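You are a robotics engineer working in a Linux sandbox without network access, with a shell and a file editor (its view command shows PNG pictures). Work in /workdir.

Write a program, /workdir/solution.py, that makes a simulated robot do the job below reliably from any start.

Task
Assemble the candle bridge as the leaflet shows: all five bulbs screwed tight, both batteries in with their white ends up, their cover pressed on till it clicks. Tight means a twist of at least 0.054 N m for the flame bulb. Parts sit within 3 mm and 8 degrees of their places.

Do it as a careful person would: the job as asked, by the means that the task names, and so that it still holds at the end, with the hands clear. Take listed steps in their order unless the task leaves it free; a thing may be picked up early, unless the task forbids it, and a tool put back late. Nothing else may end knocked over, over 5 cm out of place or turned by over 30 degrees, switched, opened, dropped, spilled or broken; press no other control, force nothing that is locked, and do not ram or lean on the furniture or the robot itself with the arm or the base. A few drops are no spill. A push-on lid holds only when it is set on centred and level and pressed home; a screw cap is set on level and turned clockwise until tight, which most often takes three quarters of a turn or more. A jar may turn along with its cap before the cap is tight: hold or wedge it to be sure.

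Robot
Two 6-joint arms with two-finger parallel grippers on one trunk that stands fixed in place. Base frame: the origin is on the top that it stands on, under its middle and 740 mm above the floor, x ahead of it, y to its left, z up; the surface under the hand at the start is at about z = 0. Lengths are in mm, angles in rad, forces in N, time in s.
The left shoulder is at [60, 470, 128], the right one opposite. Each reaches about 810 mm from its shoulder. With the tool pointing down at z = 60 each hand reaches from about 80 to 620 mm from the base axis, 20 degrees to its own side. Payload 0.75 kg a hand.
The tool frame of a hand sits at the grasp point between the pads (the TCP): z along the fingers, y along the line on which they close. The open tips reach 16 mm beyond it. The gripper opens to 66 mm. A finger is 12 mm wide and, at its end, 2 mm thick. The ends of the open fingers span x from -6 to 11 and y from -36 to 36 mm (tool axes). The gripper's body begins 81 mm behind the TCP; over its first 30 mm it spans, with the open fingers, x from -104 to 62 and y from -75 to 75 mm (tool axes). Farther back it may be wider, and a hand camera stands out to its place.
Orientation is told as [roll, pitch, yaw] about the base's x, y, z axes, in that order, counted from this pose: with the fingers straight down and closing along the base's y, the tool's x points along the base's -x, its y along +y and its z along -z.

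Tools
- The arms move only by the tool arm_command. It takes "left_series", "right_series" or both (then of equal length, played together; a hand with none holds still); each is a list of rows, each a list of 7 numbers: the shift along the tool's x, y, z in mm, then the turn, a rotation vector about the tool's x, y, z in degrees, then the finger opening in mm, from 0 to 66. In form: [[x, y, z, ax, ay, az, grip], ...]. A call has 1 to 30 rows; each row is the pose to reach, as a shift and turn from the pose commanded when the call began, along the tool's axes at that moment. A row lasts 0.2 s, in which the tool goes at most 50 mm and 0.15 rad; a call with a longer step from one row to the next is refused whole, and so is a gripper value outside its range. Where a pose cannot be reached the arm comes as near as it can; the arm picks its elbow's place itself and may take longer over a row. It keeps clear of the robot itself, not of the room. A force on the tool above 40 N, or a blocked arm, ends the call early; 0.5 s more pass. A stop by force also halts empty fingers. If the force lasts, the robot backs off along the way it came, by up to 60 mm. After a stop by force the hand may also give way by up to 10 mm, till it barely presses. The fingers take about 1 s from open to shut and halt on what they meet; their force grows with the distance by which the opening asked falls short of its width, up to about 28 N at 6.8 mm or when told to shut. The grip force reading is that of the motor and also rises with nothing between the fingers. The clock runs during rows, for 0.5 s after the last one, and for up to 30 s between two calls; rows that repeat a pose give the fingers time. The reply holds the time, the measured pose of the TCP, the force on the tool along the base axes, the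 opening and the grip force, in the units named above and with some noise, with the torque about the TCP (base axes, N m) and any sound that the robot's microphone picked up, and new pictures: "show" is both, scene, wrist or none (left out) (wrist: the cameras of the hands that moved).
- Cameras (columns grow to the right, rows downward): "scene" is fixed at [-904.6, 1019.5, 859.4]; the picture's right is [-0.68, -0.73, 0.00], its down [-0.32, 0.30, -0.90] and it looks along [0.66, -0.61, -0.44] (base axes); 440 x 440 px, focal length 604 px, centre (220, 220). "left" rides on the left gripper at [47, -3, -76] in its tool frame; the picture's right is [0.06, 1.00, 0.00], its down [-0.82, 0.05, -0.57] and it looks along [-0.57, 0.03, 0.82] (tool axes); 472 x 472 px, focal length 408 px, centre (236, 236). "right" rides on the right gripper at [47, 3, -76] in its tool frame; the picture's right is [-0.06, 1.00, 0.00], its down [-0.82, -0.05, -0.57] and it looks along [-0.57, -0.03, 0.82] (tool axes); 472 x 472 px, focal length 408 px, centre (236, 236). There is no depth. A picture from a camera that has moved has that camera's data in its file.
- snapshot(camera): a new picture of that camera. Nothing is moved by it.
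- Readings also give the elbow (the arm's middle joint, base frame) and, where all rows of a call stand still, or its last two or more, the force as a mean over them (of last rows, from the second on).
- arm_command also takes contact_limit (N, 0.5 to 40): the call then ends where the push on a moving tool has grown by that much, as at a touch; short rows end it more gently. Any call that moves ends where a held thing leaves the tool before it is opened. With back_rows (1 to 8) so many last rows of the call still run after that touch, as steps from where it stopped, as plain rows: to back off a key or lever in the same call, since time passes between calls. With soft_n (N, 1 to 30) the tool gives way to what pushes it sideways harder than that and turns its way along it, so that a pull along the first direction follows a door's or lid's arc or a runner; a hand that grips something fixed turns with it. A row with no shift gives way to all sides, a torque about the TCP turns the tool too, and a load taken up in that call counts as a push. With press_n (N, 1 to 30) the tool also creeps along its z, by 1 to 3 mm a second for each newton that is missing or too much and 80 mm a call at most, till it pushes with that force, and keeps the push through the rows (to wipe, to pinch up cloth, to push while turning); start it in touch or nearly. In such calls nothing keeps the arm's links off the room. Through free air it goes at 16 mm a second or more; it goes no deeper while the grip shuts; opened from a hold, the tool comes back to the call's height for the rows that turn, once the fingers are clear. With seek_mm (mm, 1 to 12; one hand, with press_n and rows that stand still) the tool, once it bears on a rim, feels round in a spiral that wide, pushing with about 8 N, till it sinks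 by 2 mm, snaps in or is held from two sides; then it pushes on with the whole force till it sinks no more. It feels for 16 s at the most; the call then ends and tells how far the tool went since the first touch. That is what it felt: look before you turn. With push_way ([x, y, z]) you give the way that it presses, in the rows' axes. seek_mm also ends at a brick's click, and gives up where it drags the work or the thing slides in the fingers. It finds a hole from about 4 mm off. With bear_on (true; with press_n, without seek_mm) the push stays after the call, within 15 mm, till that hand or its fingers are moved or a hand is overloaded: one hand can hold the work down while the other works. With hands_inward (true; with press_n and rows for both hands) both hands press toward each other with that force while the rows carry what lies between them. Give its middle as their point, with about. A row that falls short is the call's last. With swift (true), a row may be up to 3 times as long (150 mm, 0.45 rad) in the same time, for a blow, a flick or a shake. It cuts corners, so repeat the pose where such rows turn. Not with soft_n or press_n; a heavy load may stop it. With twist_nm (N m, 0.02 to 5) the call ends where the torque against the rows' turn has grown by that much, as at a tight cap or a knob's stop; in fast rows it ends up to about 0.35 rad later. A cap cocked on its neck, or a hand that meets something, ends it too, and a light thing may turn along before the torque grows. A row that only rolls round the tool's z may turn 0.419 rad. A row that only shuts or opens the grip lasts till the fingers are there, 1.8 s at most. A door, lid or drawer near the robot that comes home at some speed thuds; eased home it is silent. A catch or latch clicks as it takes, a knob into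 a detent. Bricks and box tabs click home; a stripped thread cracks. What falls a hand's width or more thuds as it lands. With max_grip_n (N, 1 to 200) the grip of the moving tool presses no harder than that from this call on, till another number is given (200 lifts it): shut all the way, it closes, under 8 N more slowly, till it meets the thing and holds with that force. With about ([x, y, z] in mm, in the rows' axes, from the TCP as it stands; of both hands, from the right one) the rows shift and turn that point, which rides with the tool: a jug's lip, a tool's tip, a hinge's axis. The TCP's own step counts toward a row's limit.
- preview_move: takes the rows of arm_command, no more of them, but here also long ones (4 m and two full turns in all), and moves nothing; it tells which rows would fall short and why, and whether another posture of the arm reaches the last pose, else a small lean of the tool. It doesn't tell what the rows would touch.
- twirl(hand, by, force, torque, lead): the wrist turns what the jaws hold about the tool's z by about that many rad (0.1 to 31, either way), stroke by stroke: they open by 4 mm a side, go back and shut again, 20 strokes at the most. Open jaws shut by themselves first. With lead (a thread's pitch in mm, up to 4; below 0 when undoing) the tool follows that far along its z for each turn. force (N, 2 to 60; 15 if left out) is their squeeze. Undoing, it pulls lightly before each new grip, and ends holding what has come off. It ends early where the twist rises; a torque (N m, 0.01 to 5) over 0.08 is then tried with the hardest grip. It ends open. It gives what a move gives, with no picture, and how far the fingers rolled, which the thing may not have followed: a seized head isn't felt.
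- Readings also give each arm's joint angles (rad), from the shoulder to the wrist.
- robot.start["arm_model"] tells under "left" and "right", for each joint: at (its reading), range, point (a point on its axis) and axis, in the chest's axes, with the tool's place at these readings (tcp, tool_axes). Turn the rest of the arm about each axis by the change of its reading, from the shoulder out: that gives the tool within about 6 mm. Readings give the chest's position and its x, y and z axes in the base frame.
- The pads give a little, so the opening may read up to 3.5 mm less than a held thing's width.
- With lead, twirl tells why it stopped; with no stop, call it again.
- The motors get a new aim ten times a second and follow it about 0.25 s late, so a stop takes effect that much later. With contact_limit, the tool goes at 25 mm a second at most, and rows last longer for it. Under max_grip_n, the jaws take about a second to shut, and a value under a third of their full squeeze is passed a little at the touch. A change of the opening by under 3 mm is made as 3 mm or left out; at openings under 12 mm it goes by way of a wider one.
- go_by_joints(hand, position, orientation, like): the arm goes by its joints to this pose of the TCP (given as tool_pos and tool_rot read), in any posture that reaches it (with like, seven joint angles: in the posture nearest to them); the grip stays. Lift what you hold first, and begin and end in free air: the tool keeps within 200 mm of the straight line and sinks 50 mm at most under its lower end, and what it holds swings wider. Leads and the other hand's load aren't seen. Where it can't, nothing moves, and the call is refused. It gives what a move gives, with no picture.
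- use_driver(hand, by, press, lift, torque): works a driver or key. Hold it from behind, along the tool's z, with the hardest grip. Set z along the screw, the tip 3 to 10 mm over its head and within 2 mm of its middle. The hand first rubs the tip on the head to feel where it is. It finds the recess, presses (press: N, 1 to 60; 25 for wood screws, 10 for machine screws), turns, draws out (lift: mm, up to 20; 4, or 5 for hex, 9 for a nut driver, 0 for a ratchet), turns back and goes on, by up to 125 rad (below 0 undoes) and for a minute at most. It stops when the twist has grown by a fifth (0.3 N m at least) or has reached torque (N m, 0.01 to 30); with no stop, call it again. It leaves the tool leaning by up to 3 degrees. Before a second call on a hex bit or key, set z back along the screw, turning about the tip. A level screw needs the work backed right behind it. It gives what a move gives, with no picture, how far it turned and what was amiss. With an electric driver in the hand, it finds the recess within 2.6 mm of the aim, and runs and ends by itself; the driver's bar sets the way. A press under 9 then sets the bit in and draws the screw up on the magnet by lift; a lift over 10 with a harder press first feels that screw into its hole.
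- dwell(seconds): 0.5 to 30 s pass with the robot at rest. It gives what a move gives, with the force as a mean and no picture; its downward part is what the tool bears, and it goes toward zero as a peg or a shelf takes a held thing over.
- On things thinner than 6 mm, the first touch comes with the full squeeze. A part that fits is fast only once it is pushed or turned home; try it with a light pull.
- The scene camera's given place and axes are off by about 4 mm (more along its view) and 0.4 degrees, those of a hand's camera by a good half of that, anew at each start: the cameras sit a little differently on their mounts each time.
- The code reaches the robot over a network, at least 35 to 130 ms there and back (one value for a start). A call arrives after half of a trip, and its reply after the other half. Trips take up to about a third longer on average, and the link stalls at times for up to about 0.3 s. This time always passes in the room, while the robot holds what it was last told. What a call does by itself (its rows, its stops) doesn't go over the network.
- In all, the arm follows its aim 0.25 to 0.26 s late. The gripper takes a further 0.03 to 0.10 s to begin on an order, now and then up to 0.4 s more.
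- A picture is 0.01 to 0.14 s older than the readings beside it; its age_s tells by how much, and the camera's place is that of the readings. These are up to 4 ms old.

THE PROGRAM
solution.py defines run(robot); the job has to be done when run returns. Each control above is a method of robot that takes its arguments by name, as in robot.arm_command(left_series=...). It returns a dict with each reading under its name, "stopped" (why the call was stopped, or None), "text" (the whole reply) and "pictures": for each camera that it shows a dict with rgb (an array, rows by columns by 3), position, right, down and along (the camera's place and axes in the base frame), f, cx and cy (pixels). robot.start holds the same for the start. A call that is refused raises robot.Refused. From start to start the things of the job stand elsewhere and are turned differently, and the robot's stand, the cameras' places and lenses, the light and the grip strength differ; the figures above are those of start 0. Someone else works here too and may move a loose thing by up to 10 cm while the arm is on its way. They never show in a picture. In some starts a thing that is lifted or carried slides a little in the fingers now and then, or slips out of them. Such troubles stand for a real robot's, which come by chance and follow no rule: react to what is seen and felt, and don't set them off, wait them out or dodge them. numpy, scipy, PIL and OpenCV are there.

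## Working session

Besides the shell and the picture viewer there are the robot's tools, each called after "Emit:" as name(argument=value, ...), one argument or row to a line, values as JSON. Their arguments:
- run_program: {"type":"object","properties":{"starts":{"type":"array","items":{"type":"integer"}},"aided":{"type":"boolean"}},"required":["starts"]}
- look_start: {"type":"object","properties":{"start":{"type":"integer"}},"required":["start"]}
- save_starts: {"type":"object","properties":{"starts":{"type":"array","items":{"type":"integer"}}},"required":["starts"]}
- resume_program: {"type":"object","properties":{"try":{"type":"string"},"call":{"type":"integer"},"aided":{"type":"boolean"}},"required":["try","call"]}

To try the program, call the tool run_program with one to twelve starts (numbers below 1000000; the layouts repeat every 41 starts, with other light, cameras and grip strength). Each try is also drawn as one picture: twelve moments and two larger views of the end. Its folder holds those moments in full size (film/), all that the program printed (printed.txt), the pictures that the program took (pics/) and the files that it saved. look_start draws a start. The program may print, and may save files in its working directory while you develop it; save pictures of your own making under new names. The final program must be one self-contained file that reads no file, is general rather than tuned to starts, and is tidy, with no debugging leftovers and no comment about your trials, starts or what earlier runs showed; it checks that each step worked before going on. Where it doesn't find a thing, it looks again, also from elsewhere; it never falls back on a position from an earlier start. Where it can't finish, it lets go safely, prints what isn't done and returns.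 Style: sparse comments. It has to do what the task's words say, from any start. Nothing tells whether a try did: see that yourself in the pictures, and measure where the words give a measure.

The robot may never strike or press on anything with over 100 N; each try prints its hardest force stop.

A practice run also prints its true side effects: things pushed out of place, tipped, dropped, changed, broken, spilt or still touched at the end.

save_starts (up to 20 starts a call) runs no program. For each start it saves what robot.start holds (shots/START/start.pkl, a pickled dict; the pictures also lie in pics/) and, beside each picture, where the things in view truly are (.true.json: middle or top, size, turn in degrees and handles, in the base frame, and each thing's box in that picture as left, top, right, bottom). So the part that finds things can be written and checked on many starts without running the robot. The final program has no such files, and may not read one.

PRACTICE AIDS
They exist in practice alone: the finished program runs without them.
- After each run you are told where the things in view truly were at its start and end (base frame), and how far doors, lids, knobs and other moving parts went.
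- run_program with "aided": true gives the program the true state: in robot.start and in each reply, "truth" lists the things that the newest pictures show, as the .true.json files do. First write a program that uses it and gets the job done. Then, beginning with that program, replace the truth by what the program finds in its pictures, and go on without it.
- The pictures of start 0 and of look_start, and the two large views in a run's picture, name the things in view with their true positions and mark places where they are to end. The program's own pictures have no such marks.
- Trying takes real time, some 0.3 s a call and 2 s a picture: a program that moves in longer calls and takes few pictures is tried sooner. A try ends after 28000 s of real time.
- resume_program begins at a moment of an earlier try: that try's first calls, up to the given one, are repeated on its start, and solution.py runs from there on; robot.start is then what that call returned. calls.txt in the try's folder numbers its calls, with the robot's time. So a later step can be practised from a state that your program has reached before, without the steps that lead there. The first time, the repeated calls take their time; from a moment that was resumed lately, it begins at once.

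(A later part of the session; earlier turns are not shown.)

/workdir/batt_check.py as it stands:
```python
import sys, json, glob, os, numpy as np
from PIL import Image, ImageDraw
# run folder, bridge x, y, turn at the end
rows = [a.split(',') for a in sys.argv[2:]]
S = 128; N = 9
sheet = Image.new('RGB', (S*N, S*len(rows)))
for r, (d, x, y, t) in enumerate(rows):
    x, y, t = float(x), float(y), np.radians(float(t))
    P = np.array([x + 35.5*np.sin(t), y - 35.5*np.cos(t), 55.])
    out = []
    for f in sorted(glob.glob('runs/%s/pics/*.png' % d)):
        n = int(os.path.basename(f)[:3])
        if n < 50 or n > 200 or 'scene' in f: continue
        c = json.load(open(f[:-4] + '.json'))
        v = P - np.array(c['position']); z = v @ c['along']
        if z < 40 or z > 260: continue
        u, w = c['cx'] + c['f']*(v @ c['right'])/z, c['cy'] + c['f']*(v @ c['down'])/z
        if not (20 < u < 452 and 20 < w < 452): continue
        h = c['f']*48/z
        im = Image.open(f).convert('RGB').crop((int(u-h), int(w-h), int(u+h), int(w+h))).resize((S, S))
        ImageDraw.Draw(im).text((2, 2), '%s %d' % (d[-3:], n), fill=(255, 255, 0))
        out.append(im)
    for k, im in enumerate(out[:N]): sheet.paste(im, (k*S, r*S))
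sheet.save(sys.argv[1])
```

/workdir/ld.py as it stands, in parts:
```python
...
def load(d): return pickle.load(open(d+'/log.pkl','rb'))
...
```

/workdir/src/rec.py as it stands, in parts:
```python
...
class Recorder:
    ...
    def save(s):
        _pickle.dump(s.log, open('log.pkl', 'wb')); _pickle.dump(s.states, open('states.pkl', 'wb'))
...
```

View /workdir/check060.png

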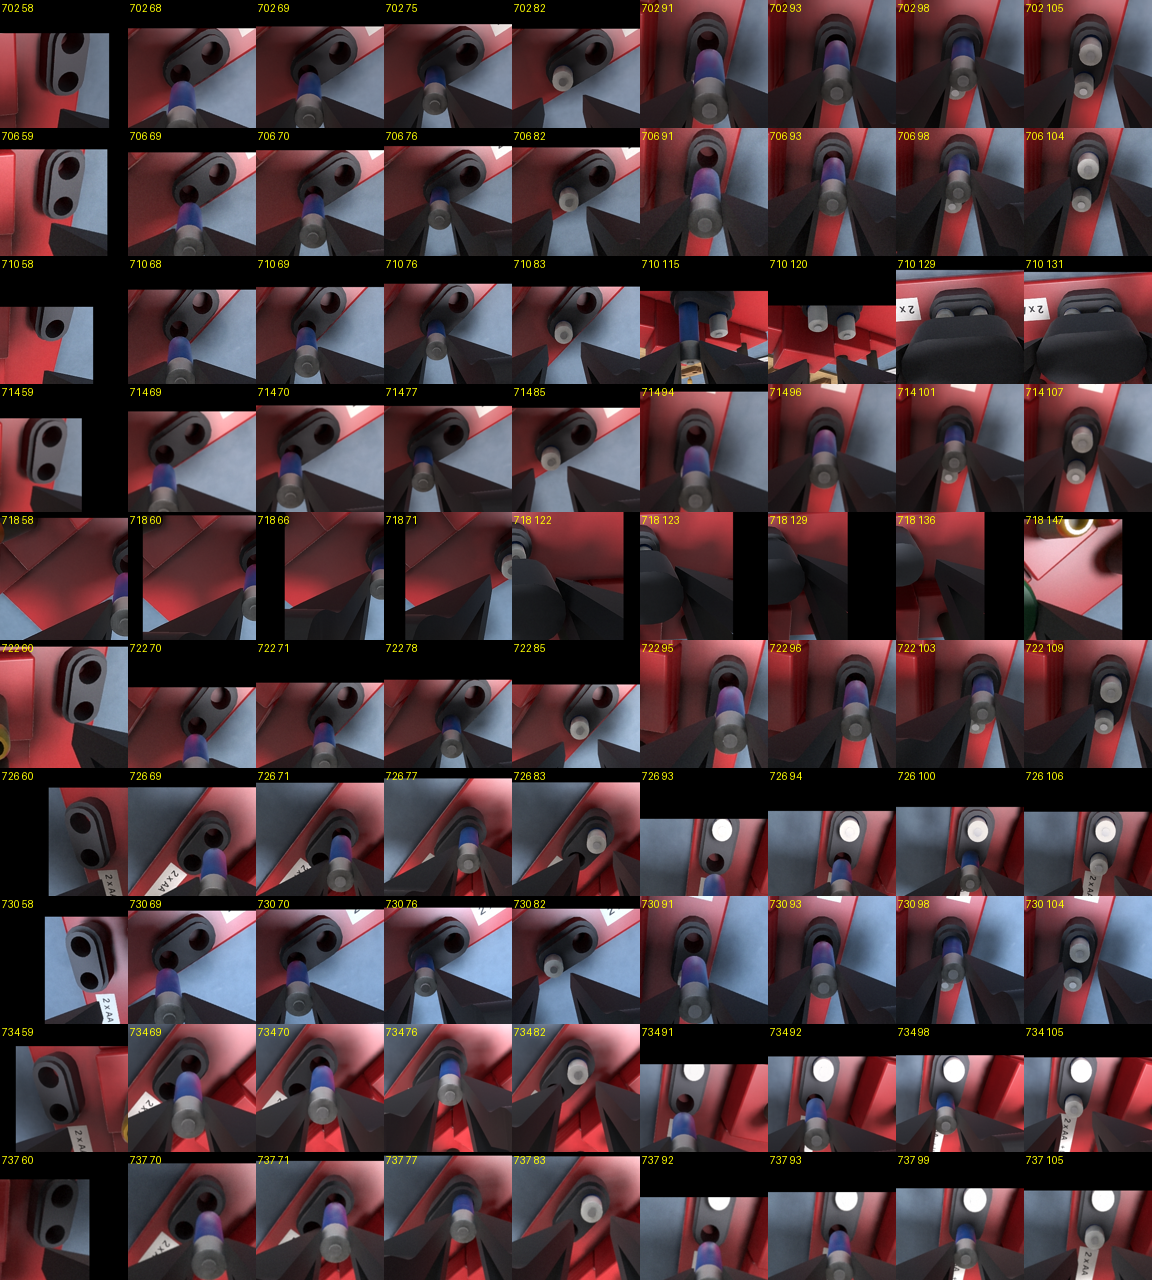

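```bash
cd /workdir && python3 batt_check.py check060b.png 060_start718,218,-10,-165 && cat > end_check.py <<'EOF'
import sys, json, glob, os, numpy as np
from PIL import Image, ImageDraw
# the last pictures of each run that have the most of the bridge in view
rows = [a.split(',') for a in sys.argv[2:]]
S = 300; cols = 4
ims = []
for d, x, y, t in rows:
    x, y, t = float(x), float(y), np.radians(float(t))
    ex, ey = np.array([np.cos(t), np.sin(t), 0]), np.array([-np.sin(t), np.cos(t), 0])
    o = np.array([x, y, 0])
    pts = [o + k*56*ex + 30*ey + [0, 0, 145 - 18*abs(k)] for k in range(-2, 3)] + [o - 35.5*ey + [0, 0, 65]]
    fs = [f for f in sorted(glob.glob('runs/%s/pics/*.png' % d)) if 'scene' not in f][-8:]
    def seen(f):
        c = json.load(open(f[:-4] + '.json')); n = 0
        for P in pts:
            v = P - np.array(c['position']); z = v @ c['along']
            u, w = c['cx'] + c['f']*(v @ c['right'])/z, c['cy'] + c['f']*(v @ c['down'])/z
            n += z > 20 and 0 < u < 472 and 0 < w < 400
        return n
    for f in (max(fs[:-1][::-1], key=seen), fs[-1]):
        im = Image.open(f).convert('RGB').resize((S, S))
        ImageDraw.Draw(im).text((2, 2), '%s %s' % (d[-3:], os.path.basename(f)), fill=(255, 255, 0))
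        ims.append(im)
sheet = Image.new('RGB', (S*cols, S*((len(ims) + cols - 1)//cols)))
for k, im in enumerate(ims): sheet.paste(im, (k % cols*S, k//cols*S))
sheet.save(sys.argv[1])
EOF
python3 end_check.py end060.png 060_start702,235,-26,-162 060_start706,237,-26,-164 060_start710,238,-30,-164 060_start714,235,-32,-165 060_start718,263,-11,178 060_start722,246,-33,-168 060_start726,253,-94,14 060_start730,234,-31,-167 060_start734,248,-90,16 060_start737,252,-95,14; sed -n '1742,1852p' solution.py; grep -n "def is_tight" -A4 solution.py
```

```text
    def press(self, arm, T):
        """Work the cover down over its neck with a swaying wrist, then push harder and harder till it clicks."""
        def push(force, sway):
            height = arm.tool[2, 3] - T[2, 3]
            q = arm.joints_for(raised(T, np.clip(height, 0, 8)), arm.q)
            if q is None or height < -6 or not arm.send(arm.pushing(q, force) + SWAY * sway):
                raise Trouble('the cover did not click')

        arm.move(raised(T, 15), 4, 0)
        arm.nudge(raised(T, 10), apply(arm.hold, (0, 0, -COVER.half)), learn=0)
        for force, sway in ((5, .3), (7, .6), (7, .9), (8, 1.2), (8, 1.5)):
            if arm.tool[2, 3] - T[2, 3] > 3.2:
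                push(force, sway)
        for force in range(11, 36, 3):
            if 'snap' not in arm.heard:
                push(force, .3)
        if 'snap' not in arm.heard:
            raise Trouble('the cover did not click')

    def turn_in(self, arm, slot, turn):
        """Turn the bulb clockwise, and reckon how far down that takes it."""
        arm.roll(turn)
        self.world.seated[slot] = raised(slot.pose, max(self.world.proud(slot) - turn * PITCH / (2 * PI), 0))

    def start_thread(self, arm, slot):
        """Give the bulb its first turn, if it is held in line with the wrist."""
        if not arm.grasp.lean and norm(arm.hold[:2, 3]) < 1.6 and arm.hold[2, 2] < -np.cos(2.5 * DEG):
            arm.send([arm.pushing(arm.q, 2)])
            self.turn_in(arm, slot, min(plan_strokes(self.world, arm, slot)[1], 3.2))

    def screw(self, arm, slot):
        """Turn the bulb stroke by stroke till the fingers slip on it under a twist well above the one asked for."""
        world = self.world
        arm = min(self.arms, key=lambda one: (plan_strokes(world, one, slot)[2] + 3 * (one is not arm) + 2 * self.goes[one, slot], one is not arm))
        self.goes[arm, slot] += 1
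        self.take_turn(arm)

        def centred(T):
            return pose(apply(world.bridge, slot.pose[:3, 3]) + UP * 6.5, T[:3, :3])

        for _ in range(14):
            T, length, _ = plan_strokes(world, arm, slot)
            if T is None:
                raise Trouble('no hand can turn the bulb')
            arm.opening = BULB_OPENING
            if norm(difference(arm.tool, T)[:2]) > 5 or arm.tool[2, 3] > T[2, 3] + 16 or arm.tool[2, 2] > -.997:
                self.travel(arm, arm.joints_for(raised(T, OVER_BULB)), rest=1, show='wrist')
                self.refit_bridge(arm.picture())
                arm.move(raised(centred(T), 10), 5)
            arm.roll(arm.chain.sign * (arm.joints_for(T)[5] - arm.q[5]), show='wrist')
            self.refit_bridge(arm.picture())
            T = centred(T)
            for _ in range(4):
                error = difference(arm.tool, T)
                if norm(error[:2]) < 1 and abs(error[2]) < 2.5:
                    break
                arm.nudge(T, (0, 0, 5))
            arm.grip(0, SQUEEZE[BULB])
            if abs(arm.width - 17.4) > 2:
                arm.grip(BULB_OPENING)
                arm.move(raised(arm.tool, OVER_BULB), 6, show='wrist')
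                self.inspect(arm, slot)
                raise Trouble('the bulb was missed')
            arm.send([arm.pushing(arm.q, 1.5)])
            twists, turned, width = [0.], 0., arm.width
            while turned < length - .1 and not is_tight(twists) and arm.width > width - 1.2:
                turn = min(length - turned, 1.4 if twists[-1] < .085 and world.proud(slot) > .8 else .25)
                self.turn_in(arm, slot, turn)
                twists.append(arm.twist)
                turned += turn
            arm.grip(BULB_OPENING)
            if is_tight(twists):
                world.seated[slot] = slot.pose
                arm.move(raised(arm.tool, OVER_BULB), 6, show='wrist')
                return arm
        raise Trouble('the bulb does not get tight')

    def height_of(self, slot, picture):
        """How far above its seat the slot's part is seen to be, or None if it is not seen there."""
        world, part, camera = self.world, slot.part, picture.camera
        T = world.bridge @ slot.pose
        solids = seen_from(camera, world.body, world.bridge)
        names = np.array(['any'] + [name for _, name in solids])[picture.paint(solids)[0]]
        covered = picture.mask(moved(inv(camera) @ T, part.solids)) & ~np.isin(names, ['hole'] + [name for _, name in part.solids])
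        hidden = picture.hidden | grown(covered, 2)
        fit = best_fit(part.body, T, [(picture, camera, hidden)], [.6, .6, 6, .02, .02, .02], [raised(T, z) for z in (0, 5, 12)], enough=.6)
        total, count = filling(picture, part.body, fit.pose, hidden)
        return fit.pose[2, 3] - T[2, 3] if fit.score > .3 and total > .3 * count else None

    def measure(self, arm, slot):
        """The lowest height at which the slot's part is seen, if need be from several sides, or None."""
        heights = []
        for yaw in (None, 0, 1.3, -1.3):
            picture = arm.picture() if yaw is None else self.look(arm, apply(self.world.bridge, slot.pose[:3, 3]), 170, yaw, -.1)
            self.refit_bridge(picture)
            height = self.height_of(slot, picture)
            if height is not None:
                heights.append(height)
                if height < SEATED:
                    break
        return min(heights, default=None)

    def inspect(self, arm, slot):
        """Make sure that the slot's part is there. Gives its height above its seat."""
        height = self.measure(arm, slot)
        if height is None:
            del self.world.seated[slot]
            self.world.leads.append((slot.part, apply(self.world.bridge, slot.pose[:3, 3])))
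            raise Trouble('the %s is not in its place' % slot.part.name)
        return height

1567:def is_tight(twists):
1568-    """Whether the last readings show well over the twist asked for, beyond the wrist's own friction."""
1569-    return sum(twists[-3:]) / 3 > .135 or sum(twists[-6:]) / 6 > .11
1570-
1571-
```

View /workdir/check060b.png

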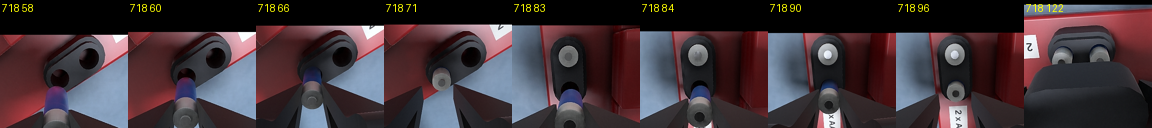

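View /workdir/end060.png

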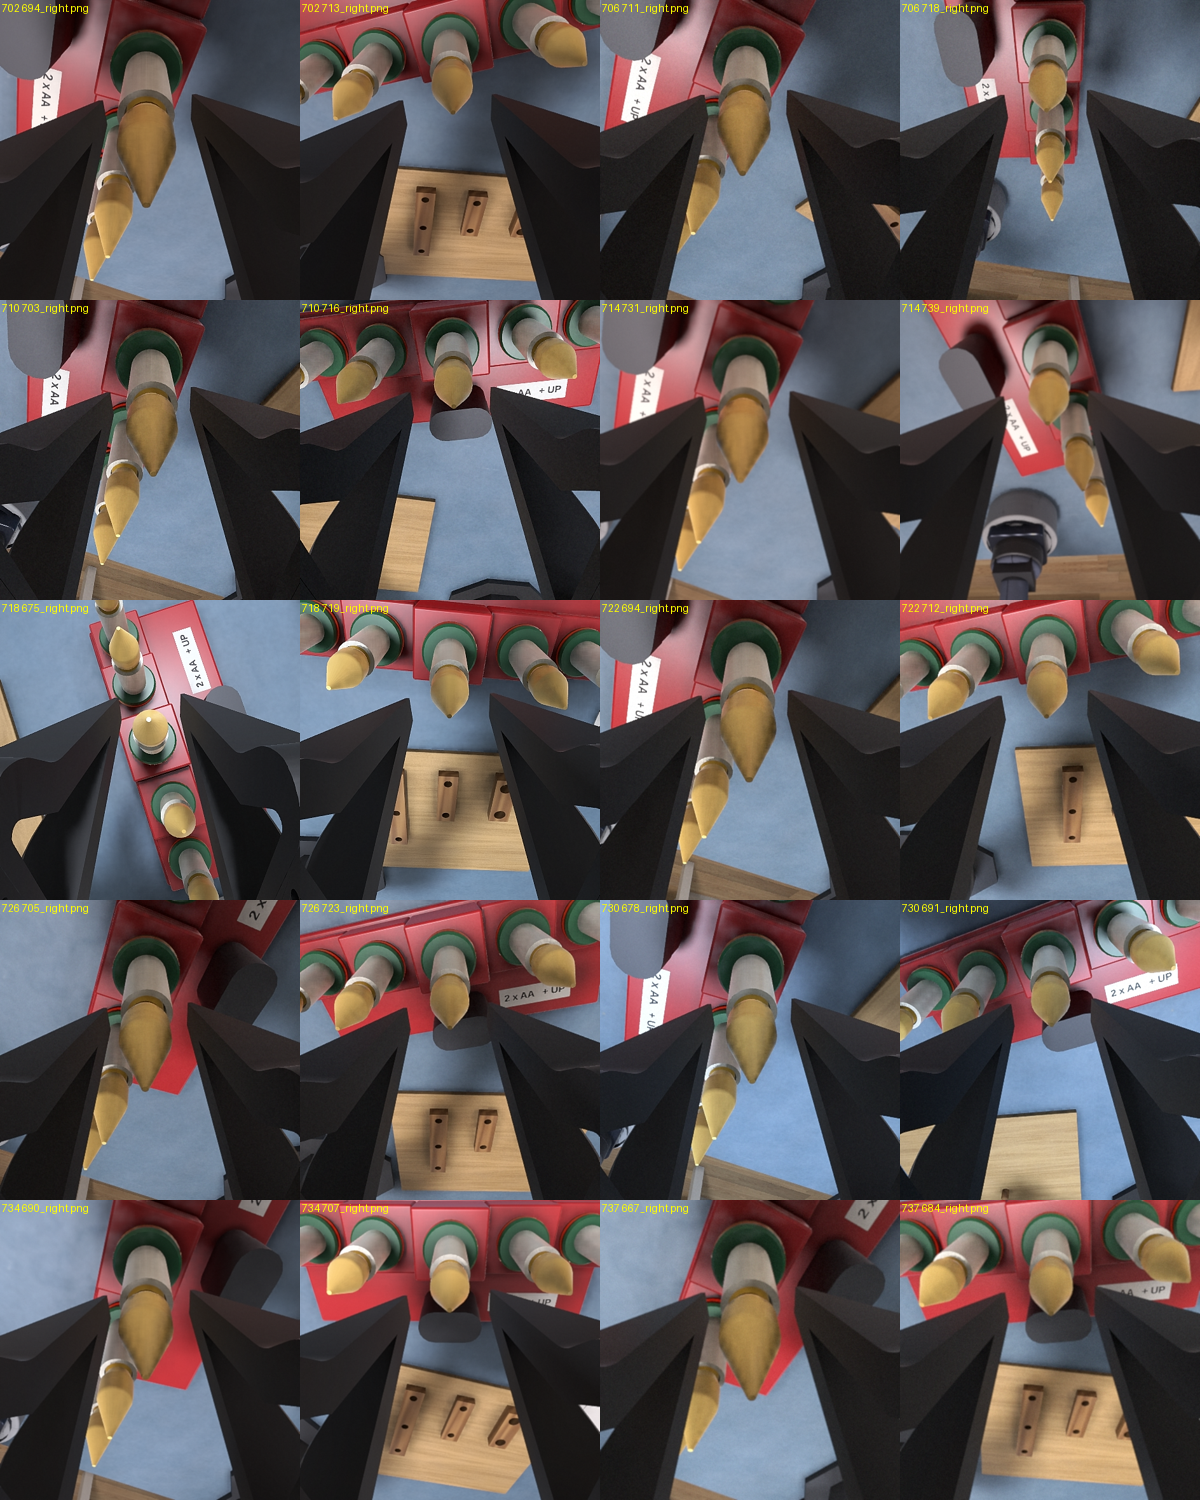

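Emit:
run_program(
  starts=[699,703,707,711,715,719,723,727,731,735],
)

```text
start 699: the program ran to its end; ended at 1184 s after 643 calls; force stops 0; side effects: none; picture: runs/061_start699/film.png
truly, at the start (base frame, mm): candle bridge middle [220.0, -83.0, 64.0], turned -151.0 degrees; candle sleeve middle [258.0, 348.0, 32.0], turned -68.0 degrees; candle collar middle [243.0, 214.0, 15.0], turned -170.0 degrees; candle sleeve middle [286.0, 421.0, 11.0], turned 0.0 degrees; candle collar middle [250.0, 137.0, 15.0], turned -90.0 degrees; candle sleeve middle [381.0, 247.0, 32.0], turned -80.0 degrees; candle collar middle [331.0, 112.0, 12.0], turned 9.0 degrees; candle sleeve middle [457.0, 319.0, 32.0], turned -11.0 degrees; candle collar middle [396.0, 385.0, 13.0], turned 122.0 degrees; candle sleeve middle [462.0, 214.0, 32.0], turned 164.0 degrees; battery middle [437.0, -425.0, 33.0], turned -163.0 degrees; battery middle [352.0, -376.0, 33.0], turned 43.0 degrees; flame bulb middle [182.0, -263.0, 34.0], turned 92.0 degrees; flame bulb middle [533.0, -385.0, 9.0], turned -94.0 degrees; flame bulb middle [458.0, -270.0, 34.0], turned 146.0 degrees; parts board middle [330.0, 250.0, 12.0], turned -90.0 degrees
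truly, at the end (base frame, mm): candle bridge middle [223.0, -41.0, 64.0], turned -164.0 degrees; candle collar middle [232.0, -71.0, 73.0], turned 136.0 degrees; candle sleeve middle [178.0, -86.0, 85.0], turned 115.0 degrees; candle collar middle [285.0, -55.0, 55.0], turned -44.0 degrees; candle sleeve middle [231.0, -70.0, 103.0], turned 43.0 degrees; candle collar middle [124.0, -101.0, 37.0], turned -155.0 degrees; candle sleeve middle [286.0, -55.0, 85.0], turned -62.0 degrees; candle collar middle [338.0, -39.0, 37.0], turned 141.0 degrees; candle sleeve middle [339.0, -40.0, 67.0], turned -81.0 degrees; candle collar middle [178.0, -86.0, 55.0], turned -145.0 degrees; candle sleeve middle [123.0, -100.0, 67.0], turned 129.0 degrees; flame bulb middle [285.0, -55.0, 127.0], turned -61.0 degrees; flame bulb middle [124.0, -101.0, 109.0], turned -52.0 degrees; flame bulb middle [231.0, -70.0, 145.0], turned 60.0 degrees; flame bulb middle [339.0, -39.0, 109.0], turned 86.0 degrees; battery cover middle [213.0, -7.0, 56.0], turned 16.0 degrees
The candle bridge is assembled.

start 703: the program ran to its end; ended at 1163 s after 631 calls; force stops 0; side effects: none; picture: runs/061_start703/film.png
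truly, at the start (base frame, mm): candle bridge middle [272.0, -10.0, 64.0], turned -51.0 degrees; candle collar middle [198.0, 251.0, 7.0], turned 90.0 degrees; candle sleeve middle [486.0, 262.0, 32.0], turned 108.0 degrees; candle collar middle [218.0, 427.0, 11.0], turned 2.0 degrees; candle sleeve middle [500.0, 191.0, 32.0], turned 34.0 degrees; candle collar middle [242.0, 356.0, 15.0], turned -36.0 degrees; candle sleeve middle [398.0, 333.0, 32.0], turned -90.0 degrees; candle collar middle [306.0, 366.0, 15.0], turned -96.0 degrees; candle sleeve middle [555.0, 267.0, 24.0], turned 2.0 degrees; candle collar middle [422.0, 257.0, 15.0], turned 148.0 degrees; candle sleeve middle [360.0, 380.0, 32.0], turned -170.0 degrees; battery middle [528.0, -367.0, 33.0], turned -73.0 degrees; battery middle [516.0, -450.0, 25.0], turned 161.0 degrees; flame bulb middle [215.0, -379.0, 26.0], turned -19.0 degrees; flame bulb middle [231.0, -279.0, 34.0], turned 57.0 degrees; flame bulb middle [289.0, -423.0, 34.0], turned 35.0 degrees
truly, at the end (base frame, mm): candle bridge middle [256.0, -90.0, 64.0], turned 15.0 degrees; candle collar middle [195.0, -75.0, 55.0], turned -109.0 degrees; candle sleeve middle [140.0, -89.0, 67.0], turned 50.0 degrees; candle collar middle [248.0, -61.0, 73.0], turned 112.0 degrees; candle sleeve middle [356.0, -32.0, 67.0], turned 1.0 degrees; candle collar middle [302.0, -46.0, 55.0], turned 159.0 degrees; candle sleeve middle [303.0, -46.0, 85.0], turned 90.0 degrees; candle collar middle [357.0, -33.0, 37.0], turned -44.0 degrees; candle sleeve middle [194.0, -74.0, 85.0], turned -52.0 degrees; candle collar middle [140.0, -90.0, 37.0], turned 87.0 degrees; candle sleeve middle [248.0, -61.0, 103.0], turned 4.0 degrees; flame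 bulb middle [248.0, -61.0, 145.0], turned -14.0 degrees; flame bulb middle [194.0, -75.0, 127.0], turned 46.0 degrees; flame bulb middle [302.0, -46.0, 127.0], turned 64.0 degrees; flame bulb middle [140.0, -89.0, 109.0], turned 121.0 degrees; flame bulb middle [357.0, -32.0, 109.0], turned 156.0 degrees
The candle bridge is assembled.

start 707: the program ran to its end; ended at 1171 s after 641 calls; force stops 0; side effects: none; picture: runs/061_start707/film.png
truly, at the start (base frame, mm): candle bridge middle [222.0, -8.0, 64.0], turned 145.0 degrees; candle collar middle [31.0, 172.0, 7.0], turned 110.0 degrees; candle sleeve middle [324.0, 137.0, 11.0], turned 177.0 degrees; candle collar middle [34.0, 335.0, 7.0], turned -143.0 degrees; candle sleeve middle [244.0, 233.0, 32.0], turned -39.0 degrees; candle collar middle [98.0, 234.0, 7.0], turned -9.0 degrees; candle sleeve middle [416.0, 293.0, 32.0], turned 29.0 degrees; candle collar middle [296.0, 361.0, 15.0], turned -75.0 degrees; candle sleeve middle [386.0, 245.0, 32.0], turned -95.0 degrees; candle collar middle [342.0, 435.0, 13.0], turned 103.0 degrees; candle sleeve middle [396.0, 342.0, 32.0], turned -4.0 degrees; battery middle [354.0, -410.0, 33.0], turned -144.0 degrees; battery middle [275.0, -391.0, 33.0], turned 116.0 degrees; flame bulb middle [172.0, -288.0, 34.0], turned 0.0 degrees; flame bulb middle [125.0, -173.0, 26.0], turned -174.0 degrees; flame bulb middle [132.0, -219.0, 34.0], turned -25.0 degrees
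truly, at the end (base frame, mm): candle bridge middle [232.0, -37.0, 64.0], turned -166.0 degrees; candle collar middle [348.0, -39.0, 37.0], turned -147.0 degrees; candle sleeve middle [239.0, -66.0, 103.0], turned -11.0 degrees; candle collar middle [239.0, -66.0, 73.0], turned 67.0 degrees; candle sleeve middle [348.0, -39.0, 67.0], turned 102.0 degrees; candle collar middle [185.0, -79.0, 55.0], turned -129.0 degrees; candle sleeve middle [185.0, -80.0, 85.0], turned -27.0 degrees; candle collar middle [293.0, -53.0, 55.0], turned 98.0 degrees; candle sleeve middle [293.0, -52.0, 85.0], turned -173.0 degrees; candle collar middle [131.0, -94.0, 37.0], turned -79.0 degrees; candle sleeve middle [131.0, -94.0, 67.0], turned -37.0 degrees; flame bulb middle [185.0, -80.0, 127.0], turned 45.0 degrees; flame bulb middle [348.0, -38.0, 109.0], turned 81.0 degrees; flame bulb middle [293.0, -52.0, 127.0], turned -16.0 degrees; flame bulb middle [130.0, -94.0, 109.0], turned -82.0 degrees; flame bulb middle [239.0, -66.0, 145.0], turned -6.0 degrees
Setback: the collar is not where it was.
The candle bridge is assembled.

start 711: the program ran to its end; ended at 1392 s after 702 calls; force stops 0; side effects: none; picture: runs/061_start711/film.png
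truly, at the start (base frame, mm): candle bridge middle [302.0, 24.0, 64.0], turned -19.0 degrees; candle collar middle [228.0, 291.0, 15.0], turned 127.0 degrees; candle sleeve middle [304.0, 406.0, 32.0], turned 59.0 degrees; candle collar middle [103.0, 262.0, 7.0], turned -97.0 degrees; candle sleeve middle [300.0, 334.0, 32.0], turned -168.0 degrees; candle collar middle [188.0, 443.0, 15.0], turned -38.0 degrees; candle sleeve middle [441.0, 276.0, 32.0], turned 1.0 degrees; candle collar middle [320.0, 265.0, 15.0], turned -90.0 degrees; candle collar middle [321.0, 466.0, 15.0], turned 104.0 degrees; candle sleeve middle [349.0, 322.0, 32.0], turned 157.0 degrees; battery middle [434.0, -98.0, 7.0], turned -180.0 degrees; flame bulb middle [194.0, -157.0, 34.0], turned 23.0 degrees; flame bulb middle [241.0, -140.0, 34.0], turned 90.0 degrees; flame bulb middle [210.0, -228.0, 34.0], turned -129.0 degrees; flame bulb middle [450.0, -252.0, 34.0], turned 120.0 degrees; battery cover middle [369.0, -398.0, 21.0], turned -98.0 degrees
truly, at the end (base frame, mm): candle bridge middle [236.0, -29.0, 64.0], turned -162.0 degrees; candle collar middle [139.0, -93.0, 37.0], turned -74.0 degrees; candle sleeve middle [192.0, -75.0, 85.0], turned -177.0 degrees; candle collar middle [192.0, -76.0, 55.0], turned 139.0 degrees; candle sleeve middle [298.0, -40.0, 85.0], turned -62.0 degrees; candle collar middle [245.0, -58.0, 73.0], turned 105.0 degrees; candle sleeve middle [351.0, -23.0, 67.0], turned -50.0 degrees; candle collar middle [351.0, -23.0, 37.0], turned 60.0 degrees; candle sleeve middle [245.0, -58.0, 103.0], turned 171.0 degrees; candle collar middle [299.0, -41.0, 55.0], turned 143.0 degrees; candle sleeve middle [139.0, -93.0, 67.0], turned -119.0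 degrees; flame bulb middle [351.0, -23.0, 109.0], turned 53.0 degrees; flame bulb middle [139.0, -93.0, 109.0], turned 101.0 degrees; flame bulb middle [245.0, -58.0, 145.0], turned -86.0 degrees; flame bulb middle [298.0, -40.0, 127.0], turned 99.0 degrees; flame bulb middle [192.0, -75.0, 127.0], turned -74.0 degrees
The candle bridge is assembled.

start 715: the program ran to its end; ended at 1227 s after 646 calls; force stops 0; side effects: none; picture: runs/061_start715/film.png
truly, at the start (base frame, mm): candle bridge middle [283.0, -58.0, 64.0], turned -150.0 degrees; candle collar middle [156.0, 360.0, 11.0], turned -165.0 degrees; candle sleeve middle [461.0, 292.0, 32.0], turned -170.0 degrees; candle sleeve middle [291.0, 328.0, 32.0], turned 172.0 degrees; candle collar middle [172.0, 153.0, 15.0], turned 105.0 degrees; candle sleeve middle [420.0, 345.0, 32.0], turned 142.0 degrees; candle collar middle [304.0, 163.0, 15.0], turned -149.0 degrees; candle sleeve middle [448.0, 202.0, 32.0], turned -41.0 degrees; candle collar middle [367.0, 378.0, 15.0], turned -25.0 degrees; candle sleeve middle [284.0, 389.0, 32.0], turned -5.0 degrees; battery middle [354.0, -414.0, 33.0], turned -119.0 degrees; battery middle [290.0, -241.0, 33.0], turned -157.0 degrees; flame bulb middle [241.0, -244.0, 34.0], turned 9.0 degrees; flame bulb middle [147.0, -307.0, 26.0], turned 49.0 degrees; flame bulb middle [430.0, -303.0, 34.0], turned 92.0 degrees; flame bulb middle [277.0, -458.0, 34.0], turned -68.0 degrees
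truly, at the end (base frame, mm): candle bridge middle [236.0, -29.0, 64.0], turned -165.0 degrees; candle collar middle [244.0, -59.0, 73.0], turned 0.0 degrees; candle sleeve middle [136.0, -87.0, 67.0], turned 130.0 degrees; candle collar middle [190.0, -72.0, 55.0], turned 112.0 degrees; candle sleeve middle [190.0, -73.0, 85.0], turned -101.0 degrees; candle collar middle [352.0, -30.0, 37.0], turned -174.0 degrees; candle sleeve middle [298.0, -44.0, 85.0], turned 101.0 degrees; candle collar middle [136.0, -87.0, 37.0], turned -86.0 degrees; candle sleeve middle [352.0, -30.0, 67.0], turned -96.0 degrees; candle collar middle [297.0, -44.0, 55.0], turned 51.0 degrees; candle sleeve middle [244.0, -59.0, 103.0], turned 145.0 degrees; flame bulb middle [136.0, -87.0, 109.0], turned 11.0 degrees; flame bulb middle [190.0, -73.0, 127.0], turned 57.0 degrees; flame bulb middle [244.0, -58.0, 145.0], turned 79.0 degrees; flame bulb middle [352.0, -29.0, 109.0], turned 128.0 degrees; flame bulb middle [298.0, -44.0, 127.0], turned -42.0 degrees
Setback: the collar has to be taken another way.
The candle bridge is assembled.

start 719: the program ran to its end; ended at 1198 s after 660 calls; force stops 0; side effects: none; picture: runs/061_start719/film.png
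truly, at the start (base frame, mm): candle bridge middle [341.0, -55.0, 64.0], turned -175.0 degrees; candle collar middle [240.0, 437.0, 12.0], turned -160.0 degrees; candle sleeve middle [500.0, 251.0, 32.0], turned -128.0 degrees; candle collar middle [288.0, 242.0, 15.0], turned 162.0 degrees; candle sleeve middle [346.0, 408.0, 32.0], turned 151.0 degrees; candle collar middle [216.0, 239.0, 11.0], turned -70.0 degrees; candle sleeve middle [342.0, 237.0, 32.0], turned 68.0 degrees; candle collar middle [308.0, 167.0, 14.0], turned -11.0 degrees; candle sleeve middle [560.0, 413.0, 11.0], turned 92.0 degrees; candle collar middle [513.0, 329.0, 15.0], turned -23.0 degrees; candle sleeve middle [439.0, 359.0, 32.0], turned 166.0 degrees; battery middle [463.0, -383.0, 33.0], turned -57.0 degrees; battery middle [501.0, -364.0, 33.0], turned 44.0 degrees; flame bulb middle [293.0, -387.0, 34.0], turned -32.0 degrees; flame bulb middle [261.0, -261.0, 34.0], turned 173.0 degrees; flame bulb middle [282.0, -163.0, 26.0], turned -175.0 degrees
truly, at the end (base frame, mm): candle bridge middle [241.0, -34.0, 64.0], turned -166.0 degrees; candle collar middle [248.0, -64.0, 73.0], turned -9.0 degrees; candle sleeve middle [357.0, -36.0, 67.0], turned -176.0 degrees; candle collar middle [302.0, -50.0, 55.0], turned -12.0 degrees; candle sleeve middle [302.0, -49.0, 85.0], turned -26.0 degrees; candle collar middle [194.0, -77.0, 55.0], turned 132.0 degrees; candle sleeve middle [140.0, -91.0, 67.0], turned 24.0 degrees; candle collar middle [356.0, -36.0, 37.0], turned 77.0 degrees; candle sleeve middle [249.0, -63.0, 103.0], turned 168.0 degrees; candle collar middle [140.0, -91.0, 37.0], turned -41.0 degrees; candle sleeve middle [194.0, -77.0, 85.0], turned -133.0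 degrees; flame bulb middle [248.0, -63.0, 145.0], turned -74.0 degrees; flame bulb middle [194.0, -77.0, 127.0], turned -136.0 degrees; flame bulb middle [357.0, -36.0, 109.0], turned -162.0 degrees; flame bulb middle [140.0, -91.0, 109.0], turned -17.0 degrees; flame bulb middle [302.0, -50.0, 127.0], turned 130.0 degrees
The candle bridge is assembled.

start 723: the program ran to its end; ended at 1235 s after 664 calls; force stops 0; side effects: none; picture: runs/061_start723/film.png
truly, at the start (base frame, mm): candle bridge middle [345.0, 2.0, 64.0], turned -6.0 degrees; candle collar middle [284.0, 429.0, 15.0], turned -146.0 degrees; candle sleeve middle [540.0, 457.0, 11.0], turned -29.0 degrees; candle sleeve middle [458.0, 183.0, 32.0], turned 160.0 degrees; candle collar middle [280.0, 237.0, 15.0], turned -78.0 degrees; candle sleeve middle [331.0, 237.0, 32.0], turned -117.0 degrees; candle collar middle [381.0, 178.0, 15.0], turned 27.0 degrees; candle sleeve middle [562.0, 343.0, 11.0], turned 89.0 degrees; candle collar middle [393.0, 387.0, 15.0], turned 165.0 degrees; candle sleeve middle [571.0, 267.0, 11.0], turned -90.0 degrees; battery middle [423.0, -150.0, 7.0], turned 0.0 degrees; battery middle [413.0, -336.0, 33.0], turned -162.0 degrees; flame bulb middle [238.0, -287.0, 34.0], turned -20.0 degrees; flame bulb middle [167.0, -234.0, 9.0], turned -88.0 degrees; flame bulb middle [502.0, -352.0, 34.0], turned 51.0 degrees; flame bulb middle [486.0, -196.0, 34.0], turned 57.0 degrees
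truly, at the end (base frame, mm): candle bridge middle [252.0, -84.0, 64.0], turned 18.0 degrees; candle collar middle [243.0, -56.0, 73.0], turned -51.0 degrees; candle sleeve middle [190.0, -73.0, 85.0], turned -48.0 degrees; candle collar middle [350.0, -22.0, 37.0], turned 24.0 degrees; candle sleeve middle [137.0, -89.0, 67.0], turned 120.0 degrees; candle collar middle [190.0, -73.0, 55.0], turned 85.0 degrees; candle sleeve middle [350.0, -22.0, 67.0], turned -64.0 degrees; candle collar middle [136.0, -89.0, 37.0], turned 11.0 degrees; candle sleeve middle [243.0, -56.0, 103.0], turned 167.0 degrees; candle collar middle [297.0, -39.0, 55.0], turned 149.0 degrees; candle sleeve middle [296.0, -38.0, 85.0], turned -38.0 degrees; flame bulb middle [190.0, -72.0, 127.0], turned -60.0 degrees; flame bulb middle [243.0, -55.0, 145.0], turned 2.0 degrees; flame bulb middle [297.0, -38.0, 127.0], turned -113.0 degrees; flame bulb middle [136.0, -89.0, 109.0], turned -24.0 degrees; flame bulb middle [350.0, -22.0, 109.0], turned 95.0 degrees
Setback: the collar is not where it was.
Setback: the collar is not where it was.
The candle bridge is assembled.

start 727: the program ran to its end; ended at 1166 s after 645 calls; force stops 0; side effects: none; picture: runs/061_start727/film.png
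truly, at the start (base frame, mm): candle bridge middle [347.0, -10.0, 64.0], turned 0.0 degrees; candle collar middle [271.0, 174.0, 15.0], turned -106.0 degrees; candle sleeve middle [341.0, 465.0, 11.0], turned -1.0 degrees; candle collar middle [254.0, 274.0, 15.0], turned -47.0 degrees; candle sleeve middle [468.0, 296.0, 32.0], turned -41.0 degrees; candle collar middle [223.0, 401.0, 15.0], turned 43.0 degrees; candle sleeve middle [502.0, 239.0, 32.0], turned 120.0 degrees; candle collar middle [459.0, 160.0, 13.0], turned 15.0 degrees; candle sleeve middle [323.0, 335.0, 32.0], turned 119.0 degrees; candle collar middle [361.0, 224.0, 15.0], turned 55.0 degrees; candle sleeve middle [410.0, 460.0, 11.0], turned -2.0 degrees; battery middle [468.0, -420.0, 33.0], turned 13.0 degrees; battery middle [472.0, -371.0, 33.0], turned 104.0 degrees; flame bulb middle [265.0, -333.0, 34.0], turned -154.0 degrees; flame bulb middle [240.0, -402.0, 34.0], turned 106.0 degrees; flame bulb middle [269.0, -249.0, 34.0], turned 29.0 degrees
truly, at the end (base frame, mm): candle bridge middle [252.0, -86.0, 64.0], turned 17.0 degrees; candle collar middle [190.0, -74.0, 55.0], turned 47.0 degrees; candle sleeve middle [244.0, -58.0, 103.0], turned 170.0 degrees; candle collar middle [352.0, -26.0, 37.0], turned 62.0 degrees; candle sleeve middle [137.0, -90.0, 67.0], turned -102.0 degrees; candle collar middle [244.0, -58.0, 73.0], turned 156.0 degrees; candle sleeve middle [351.0, -26.0, 67.0], turned 87.0 degrees; candle collar middle [297.0, -42.0, 55.0], turned -53.0 degrees; candle sleeve middle [191.0, -74.0, 85.0], turned -166.0 degrees; candle collar middle [136.0, -91.0, 37.0], turned 62.0 degrees; candle sleeve middle [297.0, -42.0, 85.0], turned 171.0 degrees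; flame bulb middle [297.0, -42.0, 127.0], turned -119.0 degrees; flame bulb middle [244.0, -58.0, 145.0], turned 119.0 degrees; flame bulb middle [190.0, -74.0, 127.0], turned 69.0 degrees; flame bulb middle [137.0, -90.0, 109.0], turned -105.0 degrees; flame bulb middle [351.0, -26.0, 109.0], turned -152.0 degrees
Setback: the cover is not where it was.
The candle bridge is assembled.

start 731: the program ran to its end; ended at 1163 s after 639 calls; force stops 0; side effects: none; picture: runs/061_start731/film.png
truly, at the start (base frame, mm): candle bridge middle [294.0, -49.0, 64.0], turned -15.0 degrees; candle collar middle [239.0, 225.0, 15.0], turned -156.0 degrees; candle sleeve middle [392.0, 130.0, 32.0], turned -173.0 degrees; candle collar middle [116.0, 213.0, 7.0], turned 124.0 degrees; candle sleeve middle [313.0, 215.0, 32.0], turned -51.0 degrees; candle collar middle [174.0, 360.0, 13.0], turned 1.0 degrees; candle sleeve middle [478.0, 227.0, 32.0], turned 29.0 degrees; candle sleeve middle [457.0, 325.0, 32.0], turned 179.0 degrees; candle collar middle [477.0, 381.0, 13.0], turned -55.0 degrees; candle sleeve middle [286.0, 154.0, 32.0], turned 96.0 degrees; battery middle [456.0, -233.0, 33.0], turned 116.0 degrees; battery middle [277.0, -238.0, 33.0], turned 168.0 degrees; flame bulb middle [210.0, -259.0, 34.0], turned 81.0 degrees; flame bulb middle [194.0, -456.0, 34.0], turned -139.0 degrees; flame bulb middle [173.0, -305.0, 26.0], turned -30.0 degrees; flame bulb middle [441.0, -353.0, 34.0], turned 21.0 degrees
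truly, at the end (base frame, mm): candle bridge middle [253.0, -90.0, 64.0], turned 14.0 degrees; candle collar middle [191.0, -75.0, 55.0], turned 24.0 degrees; candle sleeve middle [245.0, -61.0, 103.0], turned -176.0 degrees; candle collar middle [355.0, -34.0, 37.0], turned -95.0 degrees; candle sleeve middle [191.0, -74.0, 85.0], turned 1.0 degrees; candle collar middle [245.0, -61.0, 73.0], turned 130.0 degrees; candle sleeve middle [354.0, -34.0, 67.0], turned -1.0 degrees; candle collar middle [300.0, -48.0, 55.0], turned 141.0 degrees; candle sleeve middle [136.0, -88.0, 67.0], turned 106.0 degrees; candle collar middle [136.0, -88.0, 37.0], turned -97.0 degrees; candle sleeve middle [300.0, -48.0, 85.0], turned 98.0 degrees; flame bulb middle [191.0, -74.0, 127.0], turned 124.0 degrees; flame bulb middle [245.0, -61.0, 145.0], turned 26.0 degrees; flame bulb middle [300.0, -47.0, 127.0], turned -61.0 degrees; flame bulb middle [137.0, -88.0, 109.0], turned -61.0 degrees; flame bulb middle [354.0, -34.0, 109.0], turned -151.0 degrees
The candle bridge is assembled.

start 735: the program ran to its end; ended at 1265 s after 677 calls; force stops 0; side effects: none; picture: runs/061_start735/film.png
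truly, at the start (base frame, mm): candle bridge middle [274.0, 9.0, 64.0], turned 22.0 degrees; candle collar middle [259.0, 235.0, 15.0], turned 146.0 degrees; candle sleeve middle [500.0, 251.0, 32.0], turned -82.0 degrees; candle collar middle [174.0, 397.0, 7.0], turned -167.0 degrees; candle sleeve middle [377.0, 395.0, 32.0], turned -34.0 degrees; candle collar middle [289.0, 319.0, 15.0], turned 86.0 degrees; candle sleeve middle [420.0, 429.0, 32.0], turned -48.0 degrees; candle collar middle [356.0, 340.0, 15.0], turned -24.0 degrees; candle sleeve middle [409.0, 249.0, 32.0], turned 131.0 degrees; candle collar middle [485.0, 479.0, 15.0], turned -123.0 degrees; candle sleeve middle [343.0, 458.0, 32.0], turned -135.0 degrees; battery middle [505.0, -165.0, 33.0], turned -35.0 degrees; battery middle [318.0, -328.0, 33.0], turned -82.0 degrees; flame bulb middle [203.0, -264.0, 26.0], turned 28.0 degrees; flame bulb middle [265.0, -235.0, 34.0], turned 16.0 degrees; flame bulb middle [255.0, -376.0, 34.0], turned -1.0 degrees
truly, at the end (base frame, mm): candle bridge middle [237.0, -25.0, 64.0], turned -166.0 degrees; candle collar middle [191.0, -67.0, 55.0], turned -67.0 degrees; candle sleeve middle [353.0, -26.0, 67.0], turned -119.0 degrees; candle collar middle [245.0, -54.0, 73.0], turned -35.0 degrees; candle sleeve middle [245.0, -54.0, 103.0], turned 143.0 degrees; candle collar middle [299.0, -39.0, 55.0], turned -178.0 degrees; candle sleeve middle [299.0, -40.0, 85.0], turned 33.0 degrees; candle collar middle [137.0, -82.0, 37.0], turned -161.0 degrees; candle sleeve middle [136.0, -82.0, 67.0], turned 57.0 degrees; candle collar middle [353.0, -26.0, 37.0], turned -56.0 degrees; candle sleeve middle [191.0, -68.0, 85.0], turned 19.0 degrees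; flame bulb middle [299.0, -40.0, 127.0], turned 57.0 degrees; flame bulb middle [136.0, -82.0, 109.0], turned -56.0 degrees; flame bulb middle [191.0, -68.0, 127.0], turned 7.0 degrees; flame bulb middle [353.0, -26.0, 109.0], turned -50.0 degrees; flame bulb middle [245.0, -54.0, 145.0], turned -165.0 degrees
The candle bridge is assembled.
```

```bash
cd /workdir && python3 batt_check.py check061.png 061_start699,220,-83,-151 061_start703,256,-90,15 061_start707,232,-37,-166 061_start711,236,-29,-162 061_start715,236,-29,-165 061_start719,241,-34,-166 061_start723,252,-84,18 061_start727,252,-86,17 061_start731,253,-90,14 061_start735,237,-25,-166 && python3 end_check.py end061.png 061_start699,223,-41,-164 061_start703,256,-90,15 061_start707,232,-37,-166 061_start711,236,-29,-162 061_start715,236,-29,-165 061_start719,241,-34,-166 061_start723,252,-84,18 061_start727,252,-86,17 061_start731,253,-90,14 061_start735,237,-25,-166; md5sum solution.py runs/061_start735/solution.py runs/060_start702/solution.py; grep -n "has to be taken another way\|has shifted in the hand\|is not where it was" -B7 solution.py | cut -c1-170
```

```text
3aa2229bf79891137ae1c2a4740198ad  solution.py
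3aa2229bf79891137ae1c2a4740198ad  runs/061_start735/solution.py
3aa2229bf79891137ae1c2a4740198ad  runs/060_start702/solution.py
1595-        flat = pose(world.bridge[:3, 3] * [1, 1, 0], rz(heading(world.bridge[:, 0])))
1596-        starts = [shifted(flat, (x, y, 0)) for x, y in ((0, 0), (7, 0), (-7, 0), (0, 7), (0, -7))]
1597-        fit = best_fit(world.body, flat, [view], [6, 6, .5, .002, .002, .05], starts, (16, 12, 8, 5, 3, 3), .5)
1598-        if fit.count < 60:
1599-            return
1600-        if fit.score < .42:
1601-            world.bridge_lost = True
1602:            raise Trouble('the bridge is not where it was')
--
1612-    def refit_load(picture):
1613-        arm = picture.arm
1614-        if arm.width < 8:
1615-            raise Trouble('the part has slipped out')
1616-        starts = [pose((x, 0, z), ry(turn)) @ arm.hold for x, z, turn in SLIDES]
1617-        fit = best_fit(arm.held.part.body, arm.hold, [(picture, arm.mount, picture.hidden)], [3, .7, 2, .02, .1, .02], starts, enough=.95)
1618-        if fit.score < .3:
1619:            raise Trouble('the part has shifted in the hand')
--
1628-        arm.opening = 66.
1629-        self.travel(arm, arm.joints_for(backed(thing.pose @ G, STANDOFF)), rest=1, show='wrist')
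1630-        picture = arm.picture()
1631-        self.check(picture)
1632-        fit = locate(world, part, thing.pose, [picture], thing)
1633-        if thing not in world.things or fit.score < (.6 if part is COVER else .4):
1634-            world.lose(thing)
1635:            raise Trouble('the %s is not where it was' % part.name)
1636-        thing.pose = fit.pose
1637-        T = thing.pose @ G
1638-        if Site(world, arm, thing.pose, thing).rate(T, plan.opening, np.inf, 0) == np.inf:
1639:            raise Trouble('the %s has to be taken another way' % part.name)
```

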